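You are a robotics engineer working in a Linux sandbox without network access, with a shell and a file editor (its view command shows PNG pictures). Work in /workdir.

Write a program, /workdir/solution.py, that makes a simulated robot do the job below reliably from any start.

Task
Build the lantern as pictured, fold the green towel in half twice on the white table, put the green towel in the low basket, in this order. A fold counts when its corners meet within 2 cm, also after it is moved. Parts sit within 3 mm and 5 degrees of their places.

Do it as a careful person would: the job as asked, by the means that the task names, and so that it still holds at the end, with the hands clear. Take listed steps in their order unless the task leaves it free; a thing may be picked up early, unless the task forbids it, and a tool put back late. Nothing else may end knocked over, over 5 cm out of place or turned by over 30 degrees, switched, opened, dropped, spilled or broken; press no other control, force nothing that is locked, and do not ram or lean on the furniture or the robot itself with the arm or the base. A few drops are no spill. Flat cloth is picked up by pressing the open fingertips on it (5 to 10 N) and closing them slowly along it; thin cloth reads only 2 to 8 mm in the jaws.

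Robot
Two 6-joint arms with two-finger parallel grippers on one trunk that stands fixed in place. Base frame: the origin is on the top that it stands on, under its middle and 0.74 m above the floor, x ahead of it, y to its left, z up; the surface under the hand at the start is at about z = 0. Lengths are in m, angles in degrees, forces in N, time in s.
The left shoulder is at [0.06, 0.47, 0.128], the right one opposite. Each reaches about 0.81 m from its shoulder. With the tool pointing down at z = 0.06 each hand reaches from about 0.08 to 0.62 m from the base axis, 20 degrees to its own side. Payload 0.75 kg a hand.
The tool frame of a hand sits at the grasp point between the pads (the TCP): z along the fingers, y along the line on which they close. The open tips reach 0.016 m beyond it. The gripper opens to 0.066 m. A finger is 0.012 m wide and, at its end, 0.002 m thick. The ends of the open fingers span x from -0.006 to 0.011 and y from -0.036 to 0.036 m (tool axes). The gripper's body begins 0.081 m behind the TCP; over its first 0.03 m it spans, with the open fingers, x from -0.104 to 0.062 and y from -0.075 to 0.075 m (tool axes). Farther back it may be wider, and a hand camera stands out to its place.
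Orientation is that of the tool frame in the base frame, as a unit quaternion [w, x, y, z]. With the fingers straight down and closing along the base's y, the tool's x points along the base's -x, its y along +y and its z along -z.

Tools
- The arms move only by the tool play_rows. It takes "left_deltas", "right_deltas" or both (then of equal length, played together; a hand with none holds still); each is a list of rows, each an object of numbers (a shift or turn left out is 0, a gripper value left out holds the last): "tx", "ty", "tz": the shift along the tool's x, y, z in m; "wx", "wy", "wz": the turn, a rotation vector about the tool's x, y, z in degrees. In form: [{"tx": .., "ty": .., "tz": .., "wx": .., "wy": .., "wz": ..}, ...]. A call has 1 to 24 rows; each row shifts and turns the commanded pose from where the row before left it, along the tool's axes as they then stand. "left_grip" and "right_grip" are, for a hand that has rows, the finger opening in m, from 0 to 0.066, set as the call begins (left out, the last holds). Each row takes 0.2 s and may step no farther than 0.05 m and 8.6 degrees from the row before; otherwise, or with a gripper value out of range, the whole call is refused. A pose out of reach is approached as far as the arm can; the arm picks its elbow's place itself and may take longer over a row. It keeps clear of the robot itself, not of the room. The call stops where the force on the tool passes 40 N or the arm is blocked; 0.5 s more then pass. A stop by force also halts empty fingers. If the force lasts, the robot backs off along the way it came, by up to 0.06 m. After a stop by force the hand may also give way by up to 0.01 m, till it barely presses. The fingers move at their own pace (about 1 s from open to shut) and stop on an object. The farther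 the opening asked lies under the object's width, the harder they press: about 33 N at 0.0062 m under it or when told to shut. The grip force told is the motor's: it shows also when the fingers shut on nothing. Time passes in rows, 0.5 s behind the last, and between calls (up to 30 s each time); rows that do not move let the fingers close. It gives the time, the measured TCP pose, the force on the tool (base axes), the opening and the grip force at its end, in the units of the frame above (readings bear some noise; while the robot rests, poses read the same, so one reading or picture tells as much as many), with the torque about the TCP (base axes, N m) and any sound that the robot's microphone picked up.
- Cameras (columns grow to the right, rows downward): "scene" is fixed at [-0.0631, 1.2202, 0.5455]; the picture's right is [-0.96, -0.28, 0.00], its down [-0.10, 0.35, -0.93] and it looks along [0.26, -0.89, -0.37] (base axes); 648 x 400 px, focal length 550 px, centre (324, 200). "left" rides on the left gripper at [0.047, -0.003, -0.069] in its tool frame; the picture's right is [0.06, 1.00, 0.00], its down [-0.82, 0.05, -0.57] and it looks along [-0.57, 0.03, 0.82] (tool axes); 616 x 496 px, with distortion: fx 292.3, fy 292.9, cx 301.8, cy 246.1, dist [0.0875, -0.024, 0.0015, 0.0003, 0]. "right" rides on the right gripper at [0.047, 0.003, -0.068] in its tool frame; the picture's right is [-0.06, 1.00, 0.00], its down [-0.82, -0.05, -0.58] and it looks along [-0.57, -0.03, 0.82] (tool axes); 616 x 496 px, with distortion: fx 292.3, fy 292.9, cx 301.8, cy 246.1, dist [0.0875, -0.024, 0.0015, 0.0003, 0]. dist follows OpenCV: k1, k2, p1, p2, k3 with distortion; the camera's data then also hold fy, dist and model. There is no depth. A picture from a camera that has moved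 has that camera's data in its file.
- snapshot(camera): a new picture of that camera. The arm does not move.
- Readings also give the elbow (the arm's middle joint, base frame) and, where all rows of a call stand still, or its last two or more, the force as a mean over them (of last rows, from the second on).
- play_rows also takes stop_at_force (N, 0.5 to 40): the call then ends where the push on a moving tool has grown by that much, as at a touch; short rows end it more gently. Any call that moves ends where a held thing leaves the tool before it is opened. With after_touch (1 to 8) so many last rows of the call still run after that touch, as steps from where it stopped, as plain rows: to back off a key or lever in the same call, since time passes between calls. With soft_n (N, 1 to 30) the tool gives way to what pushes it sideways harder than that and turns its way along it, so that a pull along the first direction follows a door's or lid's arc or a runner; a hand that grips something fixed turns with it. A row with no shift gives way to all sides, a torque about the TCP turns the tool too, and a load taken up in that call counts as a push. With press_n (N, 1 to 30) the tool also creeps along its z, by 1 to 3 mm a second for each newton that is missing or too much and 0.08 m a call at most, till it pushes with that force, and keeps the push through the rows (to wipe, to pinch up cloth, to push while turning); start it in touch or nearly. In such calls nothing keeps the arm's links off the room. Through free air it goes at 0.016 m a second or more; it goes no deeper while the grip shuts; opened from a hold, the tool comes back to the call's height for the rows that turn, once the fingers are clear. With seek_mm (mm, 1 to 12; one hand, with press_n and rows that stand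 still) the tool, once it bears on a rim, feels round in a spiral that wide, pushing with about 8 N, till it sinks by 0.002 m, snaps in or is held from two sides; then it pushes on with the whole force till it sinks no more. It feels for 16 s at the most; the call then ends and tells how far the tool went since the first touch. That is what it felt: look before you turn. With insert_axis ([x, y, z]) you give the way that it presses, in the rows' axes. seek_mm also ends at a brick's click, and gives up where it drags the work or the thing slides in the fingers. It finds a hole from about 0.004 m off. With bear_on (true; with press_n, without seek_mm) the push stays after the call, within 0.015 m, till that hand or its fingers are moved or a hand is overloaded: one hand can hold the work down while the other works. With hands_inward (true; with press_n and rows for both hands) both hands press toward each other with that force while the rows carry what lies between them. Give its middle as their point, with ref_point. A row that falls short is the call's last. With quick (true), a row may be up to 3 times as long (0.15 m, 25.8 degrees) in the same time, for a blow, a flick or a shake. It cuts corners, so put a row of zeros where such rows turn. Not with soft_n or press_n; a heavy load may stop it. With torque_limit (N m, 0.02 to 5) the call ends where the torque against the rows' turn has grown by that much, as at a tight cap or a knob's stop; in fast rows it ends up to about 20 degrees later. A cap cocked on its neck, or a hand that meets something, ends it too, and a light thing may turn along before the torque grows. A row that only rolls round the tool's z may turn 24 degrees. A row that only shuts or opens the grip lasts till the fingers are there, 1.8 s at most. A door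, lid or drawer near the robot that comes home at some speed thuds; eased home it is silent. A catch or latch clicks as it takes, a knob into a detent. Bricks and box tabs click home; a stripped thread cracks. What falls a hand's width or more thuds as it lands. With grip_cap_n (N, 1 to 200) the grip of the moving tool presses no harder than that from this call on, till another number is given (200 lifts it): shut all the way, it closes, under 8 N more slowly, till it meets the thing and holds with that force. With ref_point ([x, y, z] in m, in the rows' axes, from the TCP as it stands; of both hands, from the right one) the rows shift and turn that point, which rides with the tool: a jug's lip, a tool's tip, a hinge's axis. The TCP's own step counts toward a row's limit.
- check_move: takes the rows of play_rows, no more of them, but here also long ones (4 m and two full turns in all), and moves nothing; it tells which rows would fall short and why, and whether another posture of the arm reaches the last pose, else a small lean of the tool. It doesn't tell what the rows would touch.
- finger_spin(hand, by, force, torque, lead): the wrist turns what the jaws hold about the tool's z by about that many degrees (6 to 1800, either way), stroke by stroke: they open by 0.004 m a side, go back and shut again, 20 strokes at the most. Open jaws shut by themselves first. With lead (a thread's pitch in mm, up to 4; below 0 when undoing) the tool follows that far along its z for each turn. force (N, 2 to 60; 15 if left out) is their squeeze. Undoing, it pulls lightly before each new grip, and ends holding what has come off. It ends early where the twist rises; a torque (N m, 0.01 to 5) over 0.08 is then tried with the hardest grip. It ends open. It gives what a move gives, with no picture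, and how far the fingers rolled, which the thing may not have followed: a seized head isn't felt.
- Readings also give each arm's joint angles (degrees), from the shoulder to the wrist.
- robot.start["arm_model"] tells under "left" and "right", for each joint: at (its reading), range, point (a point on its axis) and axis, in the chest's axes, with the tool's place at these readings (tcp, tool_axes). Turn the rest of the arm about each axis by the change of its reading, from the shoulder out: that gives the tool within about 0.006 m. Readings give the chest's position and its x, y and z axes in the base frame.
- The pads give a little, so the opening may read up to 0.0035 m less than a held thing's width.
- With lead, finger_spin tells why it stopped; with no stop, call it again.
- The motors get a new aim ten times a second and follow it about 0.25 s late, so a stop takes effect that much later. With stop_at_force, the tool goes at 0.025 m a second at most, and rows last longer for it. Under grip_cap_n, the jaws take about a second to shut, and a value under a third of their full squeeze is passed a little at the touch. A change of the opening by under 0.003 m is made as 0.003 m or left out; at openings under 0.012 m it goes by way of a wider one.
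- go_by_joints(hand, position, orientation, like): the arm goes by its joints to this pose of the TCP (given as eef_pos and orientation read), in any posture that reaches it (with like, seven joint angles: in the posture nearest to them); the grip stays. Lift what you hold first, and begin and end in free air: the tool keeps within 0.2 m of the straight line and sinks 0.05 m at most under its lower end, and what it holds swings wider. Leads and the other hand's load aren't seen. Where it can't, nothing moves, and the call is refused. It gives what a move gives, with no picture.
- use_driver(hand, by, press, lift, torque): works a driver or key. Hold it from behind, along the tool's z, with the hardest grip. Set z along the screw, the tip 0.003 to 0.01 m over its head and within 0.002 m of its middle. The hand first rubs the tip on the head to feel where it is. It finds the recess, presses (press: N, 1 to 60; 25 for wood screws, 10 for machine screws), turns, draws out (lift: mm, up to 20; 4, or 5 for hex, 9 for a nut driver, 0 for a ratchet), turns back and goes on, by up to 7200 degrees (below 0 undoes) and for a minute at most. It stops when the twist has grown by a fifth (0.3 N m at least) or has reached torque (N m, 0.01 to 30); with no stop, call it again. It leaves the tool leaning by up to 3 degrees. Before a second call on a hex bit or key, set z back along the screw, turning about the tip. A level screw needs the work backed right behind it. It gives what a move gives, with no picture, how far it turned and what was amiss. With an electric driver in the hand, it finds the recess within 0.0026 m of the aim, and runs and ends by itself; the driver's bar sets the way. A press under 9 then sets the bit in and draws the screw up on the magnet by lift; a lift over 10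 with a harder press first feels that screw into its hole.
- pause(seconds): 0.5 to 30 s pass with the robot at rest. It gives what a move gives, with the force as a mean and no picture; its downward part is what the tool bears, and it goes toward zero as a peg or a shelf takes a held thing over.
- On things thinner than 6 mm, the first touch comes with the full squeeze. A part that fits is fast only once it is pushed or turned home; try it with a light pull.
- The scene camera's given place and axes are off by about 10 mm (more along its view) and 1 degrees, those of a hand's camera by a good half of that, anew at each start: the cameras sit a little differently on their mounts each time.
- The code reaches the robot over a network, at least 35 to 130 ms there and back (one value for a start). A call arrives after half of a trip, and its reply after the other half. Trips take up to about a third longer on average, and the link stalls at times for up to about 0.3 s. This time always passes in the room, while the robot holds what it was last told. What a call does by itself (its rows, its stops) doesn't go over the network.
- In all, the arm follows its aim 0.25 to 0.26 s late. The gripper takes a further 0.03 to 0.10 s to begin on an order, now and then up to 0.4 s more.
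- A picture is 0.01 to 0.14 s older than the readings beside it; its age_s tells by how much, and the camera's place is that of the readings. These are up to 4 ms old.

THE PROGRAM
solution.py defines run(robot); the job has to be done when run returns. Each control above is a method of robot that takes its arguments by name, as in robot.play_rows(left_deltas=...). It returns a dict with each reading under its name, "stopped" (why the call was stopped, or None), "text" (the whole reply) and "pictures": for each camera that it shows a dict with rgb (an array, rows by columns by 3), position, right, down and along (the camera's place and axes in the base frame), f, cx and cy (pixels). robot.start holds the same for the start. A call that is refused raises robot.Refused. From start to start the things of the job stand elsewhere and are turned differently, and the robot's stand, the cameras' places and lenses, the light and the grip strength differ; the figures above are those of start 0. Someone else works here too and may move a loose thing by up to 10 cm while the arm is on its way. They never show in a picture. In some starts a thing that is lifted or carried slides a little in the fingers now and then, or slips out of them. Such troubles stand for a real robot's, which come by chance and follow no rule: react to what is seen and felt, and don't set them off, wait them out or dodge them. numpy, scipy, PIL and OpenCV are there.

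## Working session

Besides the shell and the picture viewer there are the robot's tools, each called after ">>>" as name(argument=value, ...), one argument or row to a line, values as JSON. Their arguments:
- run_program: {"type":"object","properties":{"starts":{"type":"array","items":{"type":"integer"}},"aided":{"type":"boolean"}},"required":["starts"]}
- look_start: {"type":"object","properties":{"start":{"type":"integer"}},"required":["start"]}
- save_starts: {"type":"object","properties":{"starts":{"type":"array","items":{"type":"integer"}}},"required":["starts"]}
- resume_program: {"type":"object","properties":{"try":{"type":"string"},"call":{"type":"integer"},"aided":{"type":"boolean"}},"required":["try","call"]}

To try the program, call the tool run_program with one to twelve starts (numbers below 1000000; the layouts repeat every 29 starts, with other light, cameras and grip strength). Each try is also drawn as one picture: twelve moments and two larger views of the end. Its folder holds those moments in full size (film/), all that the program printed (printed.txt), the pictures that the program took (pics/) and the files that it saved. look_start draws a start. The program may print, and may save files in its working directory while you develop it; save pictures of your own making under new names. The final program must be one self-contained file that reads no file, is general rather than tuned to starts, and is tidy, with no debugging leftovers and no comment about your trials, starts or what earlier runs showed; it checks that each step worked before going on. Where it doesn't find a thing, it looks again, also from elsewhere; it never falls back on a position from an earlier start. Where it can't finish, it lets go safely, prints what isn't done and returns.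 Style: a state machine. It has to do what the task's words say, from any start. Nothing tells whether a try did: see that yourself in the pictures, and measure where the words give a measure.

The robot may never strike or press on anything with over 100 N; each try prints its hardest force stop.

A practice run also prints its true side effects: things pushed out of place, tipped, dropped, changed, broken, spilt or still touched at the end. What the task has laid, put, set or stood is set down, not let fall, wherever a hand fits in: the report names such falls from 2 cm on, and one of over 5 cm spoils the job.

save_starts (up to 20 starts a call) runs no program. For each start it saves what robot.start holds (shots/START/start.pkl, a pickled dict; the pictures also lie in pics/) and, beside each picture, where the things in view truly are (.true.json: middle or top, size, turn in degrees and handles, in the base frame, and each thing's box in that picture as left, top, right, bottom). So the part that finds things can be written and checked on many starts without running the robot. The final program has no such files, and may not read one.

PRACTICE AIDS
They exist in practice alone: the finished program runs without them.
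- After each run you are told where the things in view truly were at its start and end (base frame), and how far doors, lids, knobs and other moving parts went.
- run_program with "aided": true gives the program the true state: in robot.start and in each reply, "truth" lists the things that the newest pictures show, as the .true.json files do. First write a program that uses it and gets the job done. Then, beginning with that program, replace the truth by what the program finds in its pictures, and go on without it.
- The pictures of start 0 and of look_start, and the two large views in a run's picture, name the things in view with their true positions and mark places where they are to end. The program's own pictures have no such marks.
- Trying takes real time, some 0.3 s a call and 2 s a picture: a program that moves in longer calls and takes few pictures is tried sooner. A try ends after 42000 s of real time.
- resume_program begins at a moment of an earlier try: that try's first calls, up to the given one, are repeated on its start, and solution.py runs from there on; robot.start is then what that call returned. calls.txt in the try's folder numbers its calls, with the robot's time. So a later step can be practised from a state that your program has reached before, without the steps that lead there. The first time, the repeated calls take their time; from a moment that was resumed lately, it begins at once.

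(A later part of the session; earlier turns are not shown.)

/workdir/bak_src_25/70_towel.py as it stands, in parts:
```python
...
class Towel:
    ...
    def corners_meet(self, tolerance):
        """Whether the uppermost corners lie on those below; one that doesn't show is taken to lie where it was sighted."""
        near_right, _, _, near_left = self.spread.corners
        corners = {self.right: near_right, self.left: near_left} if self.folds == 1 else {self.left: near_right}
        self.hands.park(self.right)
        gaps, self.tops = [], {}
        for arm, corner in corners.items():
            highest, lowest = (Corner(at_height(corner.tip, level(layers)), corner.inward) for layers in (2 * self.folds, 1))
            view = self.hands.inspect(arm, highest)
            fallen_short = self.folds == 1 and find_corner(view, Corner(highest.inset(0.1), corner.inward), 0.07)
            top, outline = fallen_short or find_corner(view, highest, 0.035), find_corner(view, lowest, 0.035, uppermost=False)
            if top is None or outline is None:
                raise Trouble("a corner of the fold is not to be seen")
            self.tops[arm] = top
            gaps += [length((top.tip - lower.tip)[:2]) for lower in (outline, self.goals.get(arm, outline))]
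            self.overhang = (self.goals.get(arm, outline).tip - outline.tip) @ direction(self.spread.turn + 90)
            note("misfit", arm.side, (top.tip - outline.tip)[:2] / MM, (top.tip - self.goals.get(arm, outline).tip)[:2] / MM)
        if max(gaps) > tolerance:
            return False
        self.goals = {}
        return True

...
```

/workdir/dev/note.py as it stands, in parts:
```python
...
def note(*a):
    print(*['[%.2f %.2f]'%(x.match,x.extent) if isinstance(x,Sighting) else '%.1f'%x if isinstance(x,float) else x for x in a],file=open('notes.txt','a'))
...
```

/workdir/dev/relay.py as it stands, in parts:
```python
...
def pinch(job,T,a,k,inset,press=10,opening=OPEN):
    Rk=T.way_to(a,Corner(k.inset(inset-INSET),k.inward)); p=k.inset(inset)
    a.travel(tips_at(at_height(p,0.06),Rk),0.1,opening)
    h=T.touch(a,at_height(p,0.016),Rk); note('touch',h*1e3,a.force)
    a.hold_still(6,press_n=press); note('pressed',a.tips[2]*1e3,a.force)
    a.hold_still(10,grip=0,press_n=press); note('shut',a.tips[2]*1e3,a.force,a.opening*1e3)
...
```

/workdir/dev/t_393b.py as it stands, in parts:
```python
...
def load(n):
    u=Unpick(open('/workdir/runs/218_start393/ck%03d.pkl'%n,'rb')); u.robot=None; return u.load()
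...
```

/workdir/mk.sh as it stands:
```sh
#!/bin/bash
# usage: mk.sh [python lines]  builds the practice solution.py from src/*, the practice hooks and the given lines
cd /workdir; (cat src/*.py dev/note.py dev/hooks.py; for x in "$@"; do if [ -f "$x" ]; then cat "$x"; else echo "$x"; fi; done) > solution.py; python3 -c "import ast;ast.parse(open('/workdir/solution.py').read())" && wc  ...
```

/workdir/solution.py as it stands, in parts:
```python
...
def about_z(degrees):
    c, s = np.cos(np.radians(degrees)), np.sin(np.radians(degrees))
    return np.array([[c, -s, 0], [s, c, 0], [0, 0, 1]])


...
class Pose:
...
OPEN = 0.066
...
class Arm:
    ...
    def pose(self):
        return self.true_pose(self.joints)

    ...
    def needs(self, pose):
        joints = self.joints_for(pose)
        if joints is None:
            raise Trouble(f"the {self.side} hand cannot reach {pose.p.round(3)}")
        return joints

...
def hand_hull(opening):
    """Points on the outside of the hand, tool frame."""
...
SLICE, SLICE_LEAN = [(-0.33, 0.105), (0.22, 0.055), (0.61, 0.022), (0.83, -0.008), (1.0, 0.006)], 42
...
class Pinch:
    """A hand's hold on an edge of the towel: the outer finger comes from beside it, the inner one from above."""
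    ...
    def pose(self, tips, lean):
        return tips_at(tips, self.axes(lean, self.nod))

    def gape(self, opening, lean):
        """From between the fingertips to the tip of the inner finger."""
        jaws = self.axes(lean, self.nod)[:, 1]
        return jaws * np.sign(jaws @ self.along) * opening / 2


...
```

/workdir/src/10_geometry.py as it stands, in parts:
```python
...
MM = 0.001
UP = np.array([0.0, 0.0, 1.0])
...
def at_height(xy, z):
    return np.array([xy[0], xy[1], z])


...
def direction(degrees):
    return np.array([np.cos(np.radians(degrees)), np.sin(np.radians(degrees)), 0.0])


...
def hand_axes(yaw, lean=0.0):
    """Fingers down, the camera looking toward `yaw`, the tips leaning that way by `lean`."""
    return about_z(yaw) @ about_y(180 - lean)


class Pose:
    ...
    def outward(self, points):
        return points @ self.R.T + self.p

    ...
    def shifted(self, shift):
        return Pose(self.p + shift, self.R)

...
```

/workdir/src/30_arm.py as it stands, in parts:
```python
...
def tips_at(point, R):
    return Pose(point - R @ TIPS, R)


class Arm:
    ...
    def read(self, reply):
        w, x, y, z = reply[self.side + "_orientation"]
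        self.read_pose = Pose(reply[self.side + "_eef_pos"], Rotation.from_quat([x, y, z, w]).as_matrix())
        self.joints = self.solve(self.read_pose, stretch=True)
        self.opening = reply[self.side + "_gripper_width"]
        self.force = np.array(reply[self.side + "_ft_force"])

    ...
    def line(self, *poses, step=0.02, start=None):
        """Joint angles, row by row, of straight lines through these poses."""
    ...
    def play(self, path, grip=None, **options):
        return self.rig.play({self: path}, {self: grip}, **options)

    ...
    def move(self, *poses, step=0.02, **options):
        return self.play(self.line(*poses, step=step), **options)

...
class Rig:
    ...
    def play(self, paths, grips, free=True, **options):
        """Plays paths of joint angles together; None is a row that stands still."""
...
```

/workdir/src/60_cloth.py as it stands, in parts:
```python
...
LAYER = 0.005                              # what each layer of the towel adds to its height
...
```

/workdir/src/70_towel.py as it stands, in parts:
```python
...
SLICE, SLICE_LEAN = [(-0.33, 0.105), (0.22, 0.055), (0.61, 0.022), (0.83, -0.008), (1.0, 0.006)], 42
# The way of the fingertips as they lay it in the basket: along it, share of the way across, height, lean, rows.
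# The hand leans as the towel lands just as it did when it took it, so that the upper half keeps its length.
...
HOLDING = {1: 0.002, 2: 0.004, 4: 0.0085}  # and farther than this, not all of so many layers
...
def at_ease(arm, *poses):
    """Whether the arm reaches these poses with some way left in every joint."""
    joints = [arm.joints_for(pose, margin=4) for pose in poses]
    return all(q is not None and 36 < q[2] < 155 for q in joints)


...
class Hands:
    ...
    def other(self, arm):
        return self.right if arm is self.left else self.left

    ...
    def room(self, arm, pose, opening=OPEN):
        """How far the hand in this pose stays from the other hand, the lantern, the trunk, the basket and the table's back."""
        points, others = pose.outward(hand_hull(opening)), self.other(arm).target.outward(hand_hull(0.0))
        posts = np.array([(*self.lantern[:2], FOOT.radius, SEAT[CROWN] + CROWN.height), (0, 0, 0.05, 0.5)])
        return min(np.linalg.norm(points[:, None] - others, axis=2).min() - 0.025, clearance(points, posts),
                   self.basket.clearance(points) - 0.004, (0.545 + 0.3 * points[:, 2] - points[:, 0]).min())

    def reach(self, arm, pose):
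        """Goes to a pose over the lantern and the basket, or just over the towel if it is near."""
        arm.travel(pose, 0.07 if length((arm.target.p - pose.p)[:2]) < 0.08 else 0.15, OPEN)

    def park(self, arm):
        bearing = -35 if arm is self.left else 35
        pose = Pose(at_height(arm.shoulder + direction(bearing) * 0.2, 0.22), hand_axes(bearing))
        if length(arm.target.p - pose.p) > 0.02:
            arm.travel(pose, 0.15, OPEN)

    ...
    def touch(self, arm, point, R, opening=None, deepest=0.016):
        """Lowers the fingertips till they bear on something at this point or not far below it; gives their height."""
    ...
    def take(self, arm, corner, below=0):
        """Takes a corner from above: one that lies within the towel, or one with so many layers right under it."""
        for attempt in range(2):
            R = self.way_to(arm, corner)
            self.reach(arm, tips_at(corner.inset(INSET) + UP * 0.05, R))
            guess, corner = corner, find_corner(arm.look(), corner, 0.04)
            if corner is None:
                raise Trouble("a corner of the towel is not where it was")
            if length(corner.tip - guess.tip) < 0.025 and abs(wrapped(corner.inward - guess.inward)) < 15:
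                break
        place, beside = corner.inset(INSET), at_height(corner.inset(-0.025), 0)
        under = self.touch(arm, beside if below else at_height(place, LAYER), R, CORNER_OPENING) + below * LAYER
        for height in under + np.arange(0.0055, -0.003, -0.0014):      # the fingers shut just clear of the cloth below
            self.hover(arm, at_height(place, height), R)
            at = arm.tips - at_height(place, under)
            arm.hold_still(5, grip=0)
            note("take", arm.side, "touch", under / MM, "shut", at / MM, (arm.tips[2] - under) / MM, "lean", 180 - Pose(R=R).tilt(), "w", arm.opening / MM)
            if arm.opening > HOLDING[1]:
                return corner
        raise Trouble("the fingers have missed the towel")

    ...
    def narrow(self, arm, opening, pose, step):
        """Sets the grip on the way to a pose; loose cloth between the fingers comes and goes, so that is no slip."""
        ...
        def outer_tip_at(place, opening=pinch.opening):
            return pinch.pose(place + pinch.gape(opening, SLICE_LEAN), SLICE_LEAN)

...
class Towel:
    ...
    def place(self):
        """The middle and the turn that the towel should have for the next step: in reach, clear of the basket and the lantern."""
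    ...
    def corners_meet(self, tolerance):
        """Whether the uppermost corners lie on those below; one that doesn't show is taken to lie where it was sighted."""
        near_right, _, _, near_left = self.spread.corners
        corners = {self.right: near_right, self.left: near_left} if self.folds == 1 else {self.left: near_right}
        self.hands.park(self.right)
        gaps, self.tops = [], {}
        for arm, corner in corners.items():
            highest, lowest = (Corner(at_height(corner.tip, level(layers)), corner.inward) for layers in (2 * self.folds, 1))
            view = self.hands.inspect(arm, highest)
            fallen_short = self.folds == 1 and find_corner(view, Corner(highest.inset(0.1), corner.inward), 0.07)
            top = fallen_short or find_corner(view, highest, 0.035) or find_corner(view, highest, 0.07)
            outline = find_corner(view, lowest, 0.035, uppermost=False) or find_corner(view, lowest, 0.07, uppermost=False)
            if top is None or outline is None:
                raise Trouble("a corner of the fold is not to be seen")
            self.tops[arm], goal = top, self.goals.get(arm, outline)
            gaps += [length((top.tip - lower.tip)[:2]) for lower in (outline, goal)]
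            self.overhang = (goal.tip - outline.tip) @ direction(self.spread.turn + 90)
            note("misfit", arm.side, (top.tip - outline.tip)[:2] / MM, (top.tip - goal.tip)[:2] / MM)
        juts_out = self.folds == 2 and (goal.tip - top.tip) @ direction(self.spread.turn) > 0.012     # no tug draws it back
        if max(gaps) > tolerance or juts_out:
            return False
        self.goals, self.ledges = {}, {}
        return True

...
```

```bash
cd /workdir && sed -n 255,395p src/70_towel.py
```

```text
            frame = Pose(at_height(corner.tip, 0), frame.R)
            if length((corner.tip - guess.tip)[:2]) < 0.025:
                break
        return frame, frame.inward(np.pad(Spread([view], height).rim, ((0, 0), (0, 1))))

    def straddle(self, pinch, corner, layers):
        """Sets the open fingers astride the edge beside a corner and presses them down."""
        arm, lean = pinch.arm, rise_angle(layers, pinch.opening)
        scooping = [(pinch.depth, pinch.aside, rise_angle(layers, 0))] if layers > 1 else []
        frame, rim = self.sight_edge(pinch, corner, layers, [(0.01, pinch.aside, lean)] + scooping)
        edge, R = frame.outward(np.array([edge_at(rim, pinch.aside), pinch.aside, 0])), pinch.axes(lean, pinch.nod)
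        middle = edge + pinch.along * (pinch.depth - pinch.opening / 2)
        touch = self.touch(arm, middle + UP * layers * 0.002, R, pinch.opening)
        give = 0.007 * length((middle - arm.shoulder)[:2])             # the arm is the softer the farther it reaches
        arm.move(tips_at(at_height(middle, touch - give), R), step=0.002, free=False)
        pinch.depth, pinch.aside = (arm.tips - edge) @ pinch.along + pinch.opening / 2, frame.inward(arm.tips)[1]
        note("pinch", arm.side, "nod", pinch.nod, "off", frame.inward(edge)[0] / MM, "touch", touch / MM, "a", pinch.depth / MM, "side", pinch.aside / MM, arm.force)

    def narrow(self, arm, opening, pose, step):
        """Sets the grip on the way to a pose; loose cloth between the fingers comes and goes, so that is no slip."""
        for attempt in range(3):
            try:
                return arm.play(arm.line(pose, step=step) + [None] * (1 if opening else 3), opening, free=False)
            except Slip:
                continue
            except Jam:
                pose = pose.shifted(UP * 0.002)

    def scoop(self, pinch):
        """Shuts the fingers on two layers in stages. The inner one pins them, the outer one scoops along the table."""
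        pin = pinch.arm.target.outward(TIPS) + pinch.gape(pinch.opening, rise_angle(2, pinch.opening))
        for opening, lift in ((0.037, 0), (0.026, 0), (0.014, 0.0007), (0, 0.002)):
            lean = rise_angle(2, opening)
            self.narrow(pinch.arm, opening, pinch.pose(pin + UP * lift - pinch.gape(opening or 0.006, lean), lean), 0.007)

    def slice_under(self, pinch, corner):
        """Draws the outer fingertip along the edge and in under all four layers; then the inner one comes down on them."""
        arm, way = pinch.arm, [(share * pinch.depth, pinch.aside - beside) for share, beside in SLICE]
        frame, rim = self.sight_edge(pinch, corner, 4, [(x + 0.02, y, SLICE_LEAN) for x, y in way])
        places = [frame.outward(np.array([x + edge_at(rim, y), y, 0])) for x, y in way]

        def outer_tip_at(place, opening=pinch.opening):
            return pinch.pose(place + pinch.gape(opening, SLICE_LEAN), SLICE_LEAN)

        start = outer_tip_at(places[0])
        if self.basket.clearance(start.outward(hand_hull(pinch.opening))) < 0.005:
            raise Trouble("the basket is in the hand's way")
        arm.play(arm.line(start.shifted(UP * 0.025)), pinch.opening)
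        table = UP * (self.touch(arm, start.outward(TIPS), start.R) - start.outward(TIPS)[2] - 0.001)
        note("pinch", arm.side, "depth", pinch.depth / MM, "edge", np.array([edge_at(rim, y) for x, y in way]) / MM, "nod", pinch.nod, "touch", table[2] / MM + 1)
        arm.move(*(outer_tip_at(place + table) for place in places), step=0.005, free=False)
        for opening in (0.035, 0.02, 0):
            self.narrow(arm, opening, outer_tip_at(places[-1] + table, opening or 0.012), 0.005)

    def tug(self, pinch, pin):
        """Draws the uppermost layer toward the edge: the outer fingertip pins those that stand out, the inner one drags it."""
        arm, narrower = pinch.arm, pinch.opening - TUG_STROKE
        start = pinch.pose(pin + pinch.gape(pinch.opening, TUG_LEAN), TUG_LEAN)
        in_basket = self.basket.overstep(pin[None]) < 0
        if in_basket and self.basket.overstep(start.outward(hand_hull(pinch.opening))) > 0:
            raise Trouble("the basket is in the hand's way")
        arm.play(arm.line(start.shifted(UP * 0.035)), pinch.opening)
        self.touch(arm, start.outward(TIPS), start.R, deepest=0.0095 if in_basket else 0.016)    # wires let a fingertip sink in
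        note("tips", (arm.target.p - start.p + pin) / MM, arm.force, "room", self.basket.overstep(start.outward(hand_hull(pinch.opening))) / MM)
        self.narrow(arm, narrower, arm.target.shifted(-pinch.gape(TUG_STROKE, TUG_LEAN)), 0.007)
        self.narrow(arm, narrower, arm.target.shifted(UP * 0.04 - pinch.along * 0.014), 0.005)

    def carry(self, stops, summit, free=False):
        """Moves the hands together through their stops; after so many of these there is no way back."""
        self.paths = {arm: [arm.aim] + track(arm, stops[arm]) for arm in stops}
        self.summit = sum(stop[2] for stop in next(iter(stops.values()))[:summit])
        note("room", *[min(self.room(a, a.true_pose(q), 0.005) for q in p[len(p) // 2:]) / MM for a, p in self.paths.items()])
        self.rig.play({arm: path[1:] for arm, path in self.paths.items()}, {}, free=free)
        note("carried", *[(arm.tips - stops[arm][-1][0]) / MM for arm in stops], *[arm.opening / MM for arm in stops])
        self.paths = {}

    def release(self, *arms, opening=0.04, away=UP * 0.05):
        self.rig.play({arm: [None] * 4 for arm in arms}, {arm: opening for arm in arms}, free=False)
        self.rig.play({arm: track(arm, [(arm.target.outward(TIPS) + away, arm.target.R, 5)]) for arm in arms}, {})

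    def let_go(self):
        """Ends a carry that was cut short, at its nearer end, and opens the hands there."""
        paths, self.paths = self.paths, {}
        if any(EMPTY < arm.opening < 0.03 for arm in paths):
            row = int(np.mean([np.abs(np.array(path) - arm.joints).sum(1).argmin() for arm, path in paths.items()]))
            self.rig.play({arm: path[row:] if row > self.summit else path[row:0:-1] for arm, path in paths.items()}, {}, free=False)
        for arm in (self.left, self.right):
            if EMPTY < arm.opening < 0.03 and arm.tips[2] > 0.1:
                arm.play(track(arm, [(at_height(arm.tips, 0.09), arm.target.R, 12)]), free=False)
            if arm.opening < 0.03 or arm.tips[2] < 0.03:
                self.release(arm, opening=max(0.04, arm.opening), away=-arm.target.R[:, 2] * 0.06)


class Towel:
    """The towel's part of the job. The first fold goes from far to near, the second from left to right."""

    def __init__(self, rig, lantern):
        self.hands, self.left, self.right = Hands(rig, lantern), rig.left, rig.right
        self.rig = rig
        self.spread = None                 # the towel as last seen
        self.size = None                   # of the open towel
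        self.folds = 0
        self.goals = {}                    # the corners on which each hand has laid its own
        self.tops = {}                     # and its own, as they were seen to lie there
        self.overhang = 0.0                # how far other layers stand out beyond the lowest
        self.open_corner = None            # where all four corners lie, when it is folded twice
        self.ledges = {}                   # how far the uppermost layer has been seen to end short at each edge
        self.pinch = None                  # the hold by which the folded towel is carried
        self.layer_lost = False            # whether a layer has slipped from it on the way

    def find_basket(self):
        hands, views = self.hands, []
        for spot in sorted(np.array(LOOKOUTS), key=lambda spot: spot[1]):
            views.append(hands.look_at(spot))
            basket = find_basket(views, spot, 3)
            if basket:
                views += [hands.look_at(basket.middle + direction(basket.turn) * end) for end in (-0.12, 0.06)]
                basket = find_basket(views, basket.middle, 4, basket.turn + np.arange(-9, 9.1, 1))
            if basket:
                hands.basket = basket
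                return
        raise Trouble("the basket is not in sight")

    def look_over(self):
        """Looks till the towel's whole outline has been seen, and tells from its size how often it is folded."""
        views, spots = [], ([self.spread.middle] if self.spread else []) + list(np.array(LOOKOUTS))
        while spots and len(views) < 10:
            views.append(self.hands.look_at(spots.pop(0)))
            spread = Spread(views, level(min(self.folds + 1, 2)))
            if spread.area > 0.01 and len(spread.unseen) < 8:
                self.spread = spread.measure()
                self.size = self.size or spread.depth * spread.width
                self.folds = int(np.clip(round(np.log2(self.size / (spread.depth * spread.width))), 0, 2))
                self.open_corner = Corner(spread.corners[0].tip, spread.turn + 45)
                note("spread", self.folds, spread.area * 1e4, spread.middle[:2] / MM, spread.turn, *[c.tip[:2] / MM for c in spread.corners])
                return spread
            if spread.area > 0.01:
                crowd = (np.linalg.norm(spread.unseen[:, None] - spread.unseen, axis=2) < 0.1).sum(1)
                spots.insert(0, at_height(spread.unseen[crowd.argmax()], 0))
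        raise Trouble("the towel is not wholly in sight")
```

```bash
cd /workdir && cat dev/note.py dev/hooks.py; cat dev/t_pk2.py; cat dev/p_saw.py; ls
```

```text
import time, pickle, os
np.set_printoptions(precision=1,suppress=True,linewidth=200)
START=int(os.getcwd().split('start')[-1]) if 'start' in os.getcwd() else -1
LOG=[]
def note(*a):
    print(*['[%.2f %.2f]'%(x.match,x.extent) if isinstance(x,Sighting) else '%.1f'%x if isinstance(x,float) else x for x in a],file=open('notes.txt','a'))
_look=Arm.look
def look(self):
    r=self.rig.robot.snapshot(camera=self.side); p=r['pictures'][self.side]
    LOG.append(dict(side=self.side,pic=p,joints=self.joints,opening=self.opening,errors=self.errors.copy(),mount=(self.mount.p,self.mount.R),truth=r.get('truth')))
    pickle.dump(LOG[-1],open('v%03d.pkl'%(len(LOG)-1),'wb')); note('#',len(LOG)-1)
    return View(p,self)
Arm.look=look

import io
class Counted:
    def __init__(s,r,n): s.r=r; s.n=n; s.start=r.start; s.Refused=r.Refused
    def __getattr__(s,k):
        f=getattr(s.r,k)
        def g(**kw):
            s.n+=1; out=f(**kw)
            if out.get('stopped'): note('STOPPED',s.n,out['stopped'])
            return out
        return g
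class Pick(pickle.Pickler):
    def persistent_id(s,o):
        if isinstance(o,Counted): return ('robot',)
        if isinstance(o,Shape): return ('shape',o.name)
        if isinstance(o,View): return ('none',)
        if isinstance(o,type) and globals().get(o.__name__) is o: return ('class',o.__name__)
class Unpick(pickle.Unpickler):
    def persistent_load(s,p):
        return {'robot':lambda:s.robot,'shape':lambda:globals()[p[1].upper()],'none':lambda:None,'class':lambda:globals()[p[1]]}[p[0]]()
LAST=[]; BAIL=2; MEND=False; RESUME=None; UNTIL=None; PATCH=lambda job:None
def tr(job,tag):
    if not job.rig.robot.start.get('truth'): return
    r=job.rig.robot.r.snapshot(camera='scene'); job.rig.robot.n+=1
    t=[x for x in r.get('truth') or [] if x['name']=='green towel']
    if not t: return
    t=t[0]; c=np.array(t['own_corners']); LAST[:]=[c]; f=lambda c:' '.join('%d,%d,%d'%tuple(np.round(p*1e3)) for p in c)
    note('TRUTH',f(c),'| rel',' '.join('%d,%d'%tuple(np.round((p-c[2])[:2]*1e3)) for p in c[[0,1,3]]),'| out',f(np.array(t['corners'])),'top %d open %.2f'%(t['top_z']*1e3,t['lies_open']))
def tints(job,run):
    import glob
    fs=sorted(glob.glob('/workdir/runs/%s*/v0*.pkl'%run))[:30]; ds=[pickle.load(open(f,'rb')) for f in fs]
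    for a in (job.rig.left,job.rig.right):
        vs=[View(d['pic'],a) for d in [d for d in ds if d['side']==a.side][:10]]; a.tint=np.median([v.white/v.white[1] for v in vs],axis=0)
def run(robot):
    if RESUME:
        import glob
        u=Unpick(open(glob.glob('/workdir/runs/%s*/ck%03d.pkl'%RESUME)[0],'rb')); u.robot=robot=Counted(robot,RESUME[1]); job=u.load()
    else:
        robot=Counted(robot,0); job=Job(robot)
    job.attempts=getattr(job,'attempts',0); job.good_folds=getattr(job,'good_folds',job.towel.folds if job.towel else 0); job.in_basket=False; PATCH(job); t0=time.time()
    while job.state and job.state!=UNTIL:
        Pick(open('ck%03d.pkl'%robot.n,'wb')).dump(job); note('==',job.state,'call',robot.n,'real',int(time.time()-t0))
        st=job.state; job.step()
        if job.towel and (job.setbacks>=BAIL or job.state=='open_fold' and not MEND) or job.setbacks>=BAIL+3: break
        if st in ('open_flap','slide_towel','fold_once','fold_twice','pick_up_towel','lay_in_basket','let_go','open_fold','even_first_fold','even_end','even_side','even_in_basket') : tr(job,st)
    Pick(open('ck%03d.pkl'%robot.n,'wb')).dump(job); note('== end',job.state,'call',robot.n,'real',int(time.time()-t0))
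def resume_from(table):
    global RESUME
    RESUME=table[START]
R76={130:('076_start130',351),131:('076_start131',298),132:('076_start132',313),133:('076_start133',326),134:('076_start134',380),136:('076_start136',431),137:('076_start137',323)}
Lantern.tilt=np.eye(3); Lantern.part_lost=False; Lantern.stood_at=None

Lantern.blocked=[]
import glob,re,sys,numpy as np
def tr(l): return np.array([[int(x) for x in c.split(',')] for c in l.split('|')[0].split()[1:5]])
num=lambda l:[float(x) for x in re.findall(r'-?\d+\.?\d*',l)]
rows=[]
for f in sorted(glob.glob('/workdir/runs/*/notes.txt')):
    name=f.split('/')[-2]
    if int(name[:3])<int(sys.argv[1]): continue
    L=open(f).read().split('\n'); st=''; P=None
    for i,l in enumerate(L):
        if l.startswith('=='): st=l.split()[1]
        if l.startswith('TRUTH'): P=tr(l)
        if l.startswith('corner'): C=num(l)
        if l.startswith('pinch') and st=='pick_up_towel' and P is not None:
            T=[];c=[]; p=num(l)
            for m in L[i:]:
                if m.startswith('==') and 'lay_in' not in m: break
                if m.startswith('TRUTH'): T.append(tr(m))
                if m.startswith('shut'): c.append(m.split()[-1])
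                if m.startswith('TROUBLE'): c.append(m[8:30])
            if not T: continue
            y=C[1]+p[0]+p[5]
            rows.append((y-P[0,1],'%s %-4s d%2d pen0 %2d pen1 %2d pen3 %2d x%3d nod %d touch %.1f | z %s moved %s %s| end s%s'%(name[:3],name[9:],p[0],y-P[0,1],y-P[1,1],y-P[3,1],C[0]+32-P[0,0],p[6],p[7],T[0][:,2],(T[0]-P)[0,:2],(T[0]-P)[1,:2],(T[-1]-T[-1][0])[1:,0] if len(T)>2 else ''),*c))
for r in sorted(rows,key=lambda r:r[0]): print(*r[1:])
PATHS={'A':list(SLICE),'B':[(-0.3,0.105),(0.02,0.085),(0.4,0.005),(0.62,0.05),(0.92,-0.008),(1.0,0.006)]}
TRIALS=[('A',38,1),('B',38,1),('A',45,1),('B',45,1),('A',38,2.5),('B',38,2.5)]
TRIALS=[TRIALS[i] for i in np.random.RandomState(abs(START)).permutation(6)]
REFOLD=[1]; BEGUN=[]
def trial(job,name,d,press):
    T=job.towel; self=T.hands; pinch=Pinch(T.right,T.spread.turn+90,-90,-0.032,d*MM); corner=T.open_corner
    arm, way = pinch.arm, [(share * pinch.depth, pinch.aside - beside) for share, beside in PATHS[name]]
    self.park(T.left)
    frame, rim = self.sight_edge(pinch, corner, 4, [(x + 0.02, y, SLICE_LEAN) for x, y in way])
    places = [frame.outward(np.array([x + edge_at(rim, y), y, 0])) for x, y in way]
    def outer_tip_at(place, opening=pinch.opening):
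        return pinch.pose(place + pinch.gape(opening, SLICE_LEAN), SLICE_LEAN)
    start = outer_tip_at(places[0])
    if self.basket.clearance(start.outward(hand_hull(pinch.opening))) < 0.005:
        raise Trouble("the basket is in the hand's way")
    arm.play(arm.line(start.shifted(UP * 0.025)), pinch.opening)
    table = UP * (self.touch(arm, start.outward(TIPS), start.R) - start.outward(TIPS)[2] - press*MM); f0=arm.force[2]
    before=LAST[0].copy()
    arm.move(*(outer_tip_at(place + table) for place in places), step=0.005, free=False)
    lag=(arm.tips-outer_tip_at(places[-1]+table).outward(TIPS))/MM; f1=arm.force[2]
    tr(job,''); after=LAST[0]
    note('TRIAL',name,d,press,'nod',pinch.nod,'turn',T.spread.turn,'pen',(places[-1]-before)@pinch.along/MM,'got',(places[-1]-after)@pinch.along/MM,'drag',(after-before)@pinch.across/MM,'z',after[:,2]/MM,'lag',lag,'F',f0,f1)
    arm.move(arm.target.shifted(-pinch.along*0.04+UP*0.003),arm.target.shifted(-pinch.along*0.05+UP*0.04),step=0.01,free=False)
    self.reach(arm,tips_at(at_height(arm.tips,0.08),pinch.axes(15)))
_pick=Job.pick_up_towel; _end=Job.even_end
def pick(self):
    BEGUN.append(1)
    if TRIALS:
        self.attempts=0; self.setbacks=0
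        trial(self,*TRIALS.pop()); return 'look_at_towel'
    if REFOLD:
        REFOLD.pop(); self.good_folds=1; self.towel.corners_meet(1.0); return 'open_fold'
    return _pick(self)
def end(self):
    return 'pick_up_towel' if BEGUN and REFOLD else _end(self)
Job.pick_up_towel=pick; Job.even_end=end
SLICE=PATHS['B']
bak_src_18
bak_src_19
bak_src_20
bak_src_21
bak_src_22
bak_src_23
bak_src_24
bak_src_25
bak_src_26
dev
final.sh
final_154.py
final_165.py
final_166.py
final_167.py
final_178.py
final_187.py
final_214.py
final_220.py
final_228.py
final_233.py
final_234.py
mk.sh
out
pics
runs
shots
solution.py
src
start0
```

```bash
cd /workdir && cp -r src bak_src_27 && python3 - <<'E'
import re
p='src/70_towel.py'; s=open(p).read()
s=s.replace('''    def slice_under(self, pinch, corner):
        """Draws the outer fingertip along the edge and in under all four layers; then the inner one comes down on them."""
''','''    def pin(self, arm, spot, yaw):
        """Holds the folded towel down with the open fingertips, if the hand finds room there."""
        for lean, skew in ((30, 0), (30, 20), (40, 0), (20, 20), (20, 40)):
            R = hand_axes(yaw + skew, lean)
            poses = [tips_at(spot + UP * z, R) for z in (0.0, 0.05)]
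            if at_ease(arm, *poses) and min(self.room(arm, pose) for pose in poses) > 0.015:
                self.reach(arm, poses[1])
                arm.move(tips_at(at_height(spot, self.touch(arm, spot, R) - 0.0035), R), step=0.003, free=False)
                note("pin", lean, skew, arm.tips / MM, arm.force)
                return

    def slice_under(self, pinch, corner):
        """Draws the outer fingertip along the edge and in under all four layers, while the other hand keeps them in place.
        Then the inner one comes down on them."""
''')
s=s.replace('''        arm.play(arm.line(start.shifted(UP * 0.025)), pinch.opening)
        table = UP''','''        arm.play(arm.line(start.shifted(UP * 0.025)), pinch.opening)
        self.pin(self.other(arm), frame.outward(np.array([*PIN, 4 * LAYER])), pinch.inward - 180)
        table = UP''')
s=s.replace('''            self.narrow(arm, opening, outer_tip_at(places[-1] + table, opening or 0.012), 0.005)
''','''            self.narrow(arm, opening, outer_tip_at(places[-1] + table, opening or 0.012), 0.005)
        self.park(self.other(arm))
''')
s=s.replace('''# The way of the fingertips as they lay it in the basket''','''PIN = (0.135, -0.07)                       # where the other hand holds it meanwhile: inward from the corner, and across
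# The way of the fingertips as they lay it in the basket''')
open(p,'w').write(s)
E
grep -n "LAYER =\|def level" -A3 src/60_cloth.py; grep -n "def hand_hull" -A14 src/*.py; grep -n "def hand_axes" -A6 src/*.py; grep -h "^spread 2" runs/235*/notes.txt | awk 'NR%6==0'; ls runs | tail -26; grep "^==" runs/235_start448*/notes.txt | tail -30
```

```text
5:LAYER = 0.005                              # what each layer of the towel adds to its height
6-
7-
8:def level(layers):
9-    """Height of the uppermost of so many layers."""
10-    return layers * LAYER - 0.002
11-
src/50_lantern.py:24:def hand_hull(opening):
src/50_lantern.py-25-    """Points on the outside of the hand, tool frame."""
src/50_lantern.py-26-    half = opening / 2 / MM
src/50_lantern.py-27-    fingers = [(x + (x - 2.5) * share * 1.3, side * (half + 3 + 19 * share), 16 - 44 * share)
src/50_lantern.py-28-               for x in (-6, 2.5, 11) for side in (1, -1) for share in (0, 0.25, 0.5, 1, 1.5)]
src/50_lantern.py-29-    body = [(x, y, -81) for x in (-35, 0, 35) for y in (-75, -40, 0, 40, 75)]
src/50_lantern.py-30-    ends = [(x, y, z) for x, z in ((-104, -140), (-104, -81), (-70, -81), (45, -52), (66, -62)) for y in (-25, 0, 25)]
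src/50_lantern.py-31-    return np.array(fingers + body + ends) * MM
src/50_lantern.py-32-
src/50_lantern.py-33-
src/50_lantern.py-34-def clearance(points, posts):
src/50_lantern.py-35-    """Least distance of points from upright posts (x, y, radius, height)."""
src/50_lantern.py-36-    aside = np.linalg.norm(points[:, None, :2] - posts[:, :2], axis=2) - posts[:, 2]
src/50_lantern.py-37-    above = points[:, 2:] - posts[:, 3]
src/50_lantern.py-38-    return np.where((aside > 0) & (above > 0), np.hypot(aside, above), np.maximum(aside, above)).min()
src/10_geometry.py:79:def hand_axes(yaw, lean=0.0):
src/10_geometry.py-80-    """Fingers down, the camera looking toward `yaw`, the tips leaning that way by `lean`."""
src/10_geometry.py-81-    return about_z(yaw) @ about_y(180 - lean)
src/10_geometry.py-82-
src/10_geometry.py-83-
src/10_geometry.py-84-class Pose:
src/10_geometry.py-85-    def __init__(self, p=(0, 0, 0), R=None):
spread 2 354.5 [269.4   7. ] -8.3 [189.5 -95.6] [ 323.6 -124.5] [356.4 109.8] [208.2 138.4]
spread 2 355.0 [234.5 101. ] -20.9 [129.3  20.7] [263.3 -38.7] [340.7 181.2] [204.8 240.7]
spread 2 358.2 [267.4  79.5] -6.5 [193.6 -27.8] [321.8 -52.4] [350.3 187.9] [204.1 210.3]
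spread 2 344.7 [252.   28.5] -27.9 [133.1 -32.8] [270.9 -98.9] [366.9  84.9] [237.2 160.9]
spread 2 364.1 [276.5   3.5] -3.1 [ 195.9 -112.1] [ 344.1 -108.2] [354.2 108. ] [212.  126.2]
spread 2 355.9 [262.4  71. ] -4.8 [187.7 -33.9] [321.8 -60.4] [342.2 186.1] [197.9 192.1]
spread 2 357.5 [268.9   8. ] -3.7 [ 195.7 -102. ] [ 329.9 -122.3] [346.1 126.1] [203.9 130.1]
spread 2 362.5 [235.5  91.5] -28.6 [119.1  23.1] [242.8 -48.9] [352.9 158.9] [227.  232.8]
spread 2 371.0 [234.   79.5] -10.0 [145.6 -23.8] [283.8 -54.4] [322.4 185.8] [184.2 210.4]
spread 2 352.4 [267.   87.5] -7.3 [181.7 -15.9] [329.9 -40.3] [348.3 189.9] [208.1 216.3]
spread 2 353.1 [272.5   9.5] -4.0 [193.8 -98. ] [ 342.  -114.3] [348.2 116. ] [206.  134.2]
spread 2 339.4 [284.  64.] -3.5 [201.8 -44.1] [352.1 -46.1] [364.2 166. ] [218.  180.2]
spread 2 340.2 [248.  104.5] -13.4 [159.5   8.3] [287.7 -22.5] [340.5 195.6] [204.4 236.5]
spread 2 344.0 [292.5  93. ] -6.1 [209.7 -17.9] [347.9 -26.3] [380.4 199.8] [232.2 216.4]
spread 2 354.0 [226.5 135.5] -31.6 [107.1  79.4] [228.6  -2.9] [348.9 194.6] [221.3 270.9]
233_start438
233_start439
234_start440
234_start441
234_start442
234_start443
234_start444
234_start445
234_start446
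234_start447
234_start448
234_start449
234_start450
234_start451
235_start1034
235_start343
235_start388
235_start406
235_start410
235_start413
235_start431
235_start435
235_start438
235_start443
235_start447
235_start448
== fold_twice call 649 real 1612
== let_go call 653 real 1618
== look_at_towel call 654 real 1619
== even_first_fold call 660 real 1626
== fold_twice call 665 real 1632
== let_go call 669 real 1639
== look_at_towel call 670 real 1639
== even_first_fold call 676 real 1646
== fold_twice call 681 real 1652
== let_go call 685 real 1658
== look_at_towel call 686 real 1659
== even_first_fold call 692 real 1666
== fold_twice call 697 real 1672
== let_go call 701 real 1678
== look_at_towel call 702 real 1678
== even_first_fold call 708 real 1685
== fold_twice call 713 real 1691
== let_go call 717 real 1697
== look_at_towel call 718 real 1697
== even_first_fold call 726 real 1710
== fold_twice call 731 real 1717
== let_go call 735 real 1722
== look_at_towel call 736 real 1723
== even_first_fold call 744 real 1735
== fold_twice call 749 real 1741
== let_go call 753 real 1747
== look_at_towel call 754 real 1748
== even_first_fold call 760 real 1755
== fold_twice call 765 real 1760
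== end finish call 765 real 1760
```

```bash
cd /workdir && ./mk.sh >/dev/null && cp solution.py /tmp/prac.py && cp final_234.py solution.py && cat > dev/t_pin.py <<'E'
import sys,glob,re
sys.path.insert(0,'/tmp'); import prac
from prac import *
import __main__
class U(Unpick):
    def find_class(s,m,n): return getattr(prac,n) if hasattr(prac,n) and not m.startswith(('numpy','scipy','builtins')) else super().find_class(m,n)
for d in sorted(glob.glob('/workdir/runs/235*')):
    m=re.search(r'== pick_up_towel call (\d+)',open(d+'/notes.txt').read())
    if not m: continue
    u=U(open(d+'/ck%03d.pkl'%int(m.group(1)),'rb')); u.robot=None; job=u.load()
    T=job.towel; H=T.hands; out=[]
    for dy,dx,turn in ((0,0,0),(0.1,0,0),(0,-0.05,-20),(0,0.05,20)):
        pinch=Pinch(T.right,T.spread.turn+90+turn,-90,-0.032,0.045)
        frame=Pose(at_height(T.open_corner.tip,0)+[dx,dy,0],about_z(pinch.inward))
        places=[frame.outward(np.array([s*pinch.depth,pinch.aside-b,0])) for s,b in SLICE]
        ot=lambda p,o=pinch.opening: pinch.pose(p+pinch.gape(o,SLICE_LEAN),SLICE_LEAN)
        try: T.right.aim=T.right.needs(ot(places[0]).shifted(UP*0.025))
        except Trouble: out.append('R!'); continue
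        spot=frame.outward(np.array([*PIN,4*LAYER])); arm=T.left
        for lean, skew in ((30, 0), (30, 20), (40, 0), (20, 20), (20, 40)):
            R = hand_axes(pinch.inward-180 + skew, lean)
            poses = [tips_at(spot + UP * z, R) for z in (0.0, 0.05)]
            if at_ease(arm, *poses) and min(H.room(arm, pose) for pose in poses) > 0.015:
                arm.aim=arm.needs(poses[0])
                dist=min(np.linalg.norm(ot(p).outward(hand_hull(0.055))[:,None]-poses[0].shifted(UP*z).outward(hand_hull(OPEN)),axis=2).min() for p in places for z in (0,0.03,0.06,0.1))
                out.append('%d/%d d%d q%s'%(lean,skew,dist/MM,arm.aim.round())); break
        else: out.append('none')
    print(d[-8:],(T.open_corner.tip/MM).round(),(H.lantern/MM).round(),*out,sep=' | ')
E
python3 dev/t_pin.py
```

```text
start388 | [196. -33.   0.] | [252. 386.  -1.] | 30/0 d38 q[-48.  14. 116. -42.  36.  77.] | 30/0 d38 q[-35.   4. 131. -47.  39.  94.] | R! | 30/0 d38 q[-50.   9. 125. -36.  24.  54.]
start406 | [179. -26.   0.] | [428. 453.  -1.] | 30/0 d38 q[-52.   9. 124. -43.  28.  74.] | 30/0 d38 q[-38.  -2. 139. -49.  32.  93.] | R! | 30/0 d38 q[-56.   4. 131. -27.  16.  39.]
start410 | [190. -33.   0.] | [333. 429.  -1.] | 30/0 d38 q[-52.  13. 118. -37.  33.  76.] | 30/0 d38 q[-39.   3. 133. -43.  36.  94.] | R! | 30/0 d38 q[-54.   8. 126. -30.  21.  50.]
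start413 | [165. -32.   0.] | [380. 417.  -1.] | 30/0 d38 q[-55.   9. 125. -39.  27.  70.] | 30/0 d38 q[-42.  -3. 141. -47.  31.  89.] | R! | 30/0 d38 q[-60.   4. 131. -21.  16.  32.]
start431 | [191. -45.   0.] | [315. 411.  -1.] | 30/0 d38 q[-51.  13. 118. -44.  32.  73.] | 30/0 d38 q[-38.   2. 134. -51.  34.  92.] | R! | 30/0 d38 q[-54.   8. 125. -32.  20.  42.]
start435 | [186. -43.   0.] | [433. 453.  -1.] | 30/0 d38 q[-51.  13. 117. -41.  31.  75.] | 30/0 d38 q[-39.   3. 133. -48.  34.  94.] | R! | 30/0 d38 q[-54.   8. 125. -30.  19.  46.]
start438 | [175. -39.   0.] | [406. 412.  -0.] | 30/0 d38 q[-54.  12. 120. -39.  30.  72.] | 30/0 d38 q[-41.   1. 136. -46.  33.  90.] | R! | 30/0 d38 q[-57.   7. 127. -27.  18.  41.]
start443 | [193. -23.   0.] | [397. 438.   0.] | 30/0 d38 q[-50.  11. 122. -42.  29.  77.] | 30/0 d38 q[-36.   0. 137. -48.  33.  96.] | R! | 30/0 d38 q[-54.   6. 129. -31.  17.  47.]
start447 | [199. -21.   0.] | [425. 433.  -0.] | 30/0 d38 q[-52.  10. 123. -38.  32.  78.] | 30/0 d38 q[-37.  -0. 138. -44.  36.  97.] | R! | 30/0 d38 q[-55.   5. 130. -25.  20.  46.]
start448 | [182.  -1.   0.] | [410. 429.  -1.] | 30/0 d38 q[-47.   7. 127. -46.  32.  81.] | 30/0 d38 q[-32.  -3. 140. -51.  37.  99.] | R! | 30/0 d38 q[-51.   2. 134. -37.  20.  52.]
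```

```bash
cd /workdir && for f in $(grep -l "corners do not meet" runs/1[5-9]*/printed.txt runs/2*/printed.txt); do echo "$(dirname $f | cut -d/ -f2): $(grep -v '^$' $f | cut -c1-42 | tr '\n' '|' | cut -c1-330)"; done | grep -v "^235"
```

```text
176_start336: survey: some of the lantern's parts are no|pick_part: stopped in row 5 (left hand): t|pick_part: the fingers have missed the ban|check_fold: the corners do not meet|
214_start403: fold_once: the fingers have missed the tow|check_fold: the corners do not meet|open_fold: the fingers have missed the tow|Done.|
227_start411: check_fold: the corners do not meet|pick_up_towel: the lowest layer is not in |pick_up_towel: the fingers have not caught|Done.|
228_start425: pick_part: the tealight has been moved|pick_part: the glass is not held as it sho|put_back: stopped in row 1 (left hand): th|pick_part: stopped in row 3 (left hand): t|check_fold: the corners do not meet|open_fold: the fingers have missed the tow|check_fold: the corners do not meet|open_fold: the fingers have missed the tow|chec
```

```bash
cd /workdir && cat runs/1[5-9]*/printed.txt runs/2[0-2]*/printed.txt runs/23[0-4]*/printed.txt | sed -e 's/row [0-9]*/row N/; s/\[.*//' | cut -c1-90 | sort | uniq -c | sort -rn | head -50; grep -h "^==\|misfit" runs/227_start411/notes.txt | sed -n '/check_fold/,$p' | head -30
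```

```text
    151 Done.
     97 pick_part: the fingers have missed the band
     40 check_fold: a corner of the fold is not to be seen
     22 pick_part: stopped in row N (left hand): the held thing left the tool
     18 place_foot: stopped in row N (left hand): the held thing left the tool
     17 fit_part: stopped in row N (left hand): the held thing left the tool
     15 place_foot: the foot has been moved
     15 pick_part: the cup has been moved
     15 pick_part: a finger has come down on the tealight
     14 place_foot: the foot is not in sight
     14 pick_part: the glass has been moved
     13 pick_up_towel: the lowest layer is not in the hold
     13 pick_part: a finger has come down on the glass
     12 pick_up_towel: the fingers have not caught all layers
     11 pick_part: the tealight has been moved
     10 check_part: the tealight does not sit in its place
      9 pick_up_towel: the lowest layer has stayed on the table
      9 check_part: the crown does not sit in its place
      7 survey: some of the lantern's parts are not in sight
      7 pick_part: the band has been moved
      7 fit_part: the tealight does not go in
      6 pick_part: the crown has been moved
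      6 check_part: the band does not sit in its place
      6 check_fold: the corners do not meet
      5 put_back: stopped in row N (left hand): the held thing left the tool
      5 pick_part: stopped in row N (left hand): the force on the tool passed its limit at 48 N (t
      5 Not done: the corners of the towel are not seen to meet
      4 pick_part: the fingers do not get down beside the glass
      4 open_fold: the fingers have missed the towel
      4 check_part: the glass does not sit in its place
      3 pick_part: the left hand cannot reach 
      3 pick_part: the crown is not held as it should be
      3 pick_part: stopped in row N (left hand): the force on the tool passed its limit at 51 N (t
      3 Not done: the towel is not folded twice; the towel is not in the basket
      2 survey: the right hand does not see the lantern's parts
      2 pick_part: the band is not in sight
      2 pick_part: the band is not held as it should be
      2 pick_part: stopped in row N (left hand): the force on the tool passed its limit at 52 N (t
      2 pick_part: stopped in row N (left hand): the force on the tool passed its limit at 47 N (t
      2 fold_twice: the fingers have missed the towel
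      2 fold_once: the fingers have missed the towel
      2 even_in_basket: the fingers find nothing to rest on
      2 even_end: the fingers find nothing to rest on
      2 check_part: the cup does not sit in its place
      2 
      1 {'right_eef_pos': 
      1 up 0.0691 
      1 take 0.21 160 154 149 146 142
      1 take 0.19 163X 158X 152 149 145
      1 t: 172.6
== check_fold call 309 real 568
misfit right [ 24. -11.] [25.1 -9.2]
misfit left [  0. -13.] [  0.  -11.1]
== open_fold call 314 real 575
== look_at_towel call 346 real 684
== slide_towel call 356 real 694
== look_at_towel call 370 real 720
== fold_once call 378 real 729
== look_at_towel call 409 real 821
== check_fold call 418 real 834
misfit right [2. 0.] [-1. -2.]
misfit left [ 6. -5.] [ 6.9 -7.1]
== fold_twice call 422 real 840
== look_at_towel call 446 real 906
== check_fold call 452 real 912
misfit left [-7. 11.] [-4.3  6.8]
== even_end call 454 real 915
== even_end call 476 real 967
== even_side call 480 real 969
== pick_up_towel call 484 real 973
== let_go call 503 real 1020
== find_basket call 506 real 1029
== look_at_towel call 512 real 1043
== even_end call 520 real 1052
== even_side call 524 real 1057
== pick_up_towel call 528 real 1062
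== let_go call 543 real 1103
== find_basket call 546 real 1118
== look_at_towel call 553 real 1130
== even_end call 561 real 1140
```

```bash
cd /workdir && python3 - <<'E'
p='src/70_towel.py'; s=open(p).read()
a='''        juts_out = self.folds == 2 and (goal.tip - top.tip) @ direction(self.spread.turn) > 0.012     # no tug draws it back
        if max(gaps) > tolerance or juts_out:
'''
assert a in s
s=s.replace(a,'''        if max(gaps) > tolerance:
''')
a='''            if arm.opening > HOLDING[1]:
                return corner'''
assert a in s
s=s.replace(a,'''            if arm.opening > HOLDING[max(below, 1)]:
                return corner''')
open(p,'w').write(s)
E
grep -h "^corner" runs/235_start448/notes.txt | tail -2; ./mk.sh BAIL=9 MEND=True
```

```text
corner [231.8 315.1] 331.5 268.5 0.53 0.28
corner [ 204.9 -161.2] 94.2 4.2 0.98 0.97
2446 solution.py
```

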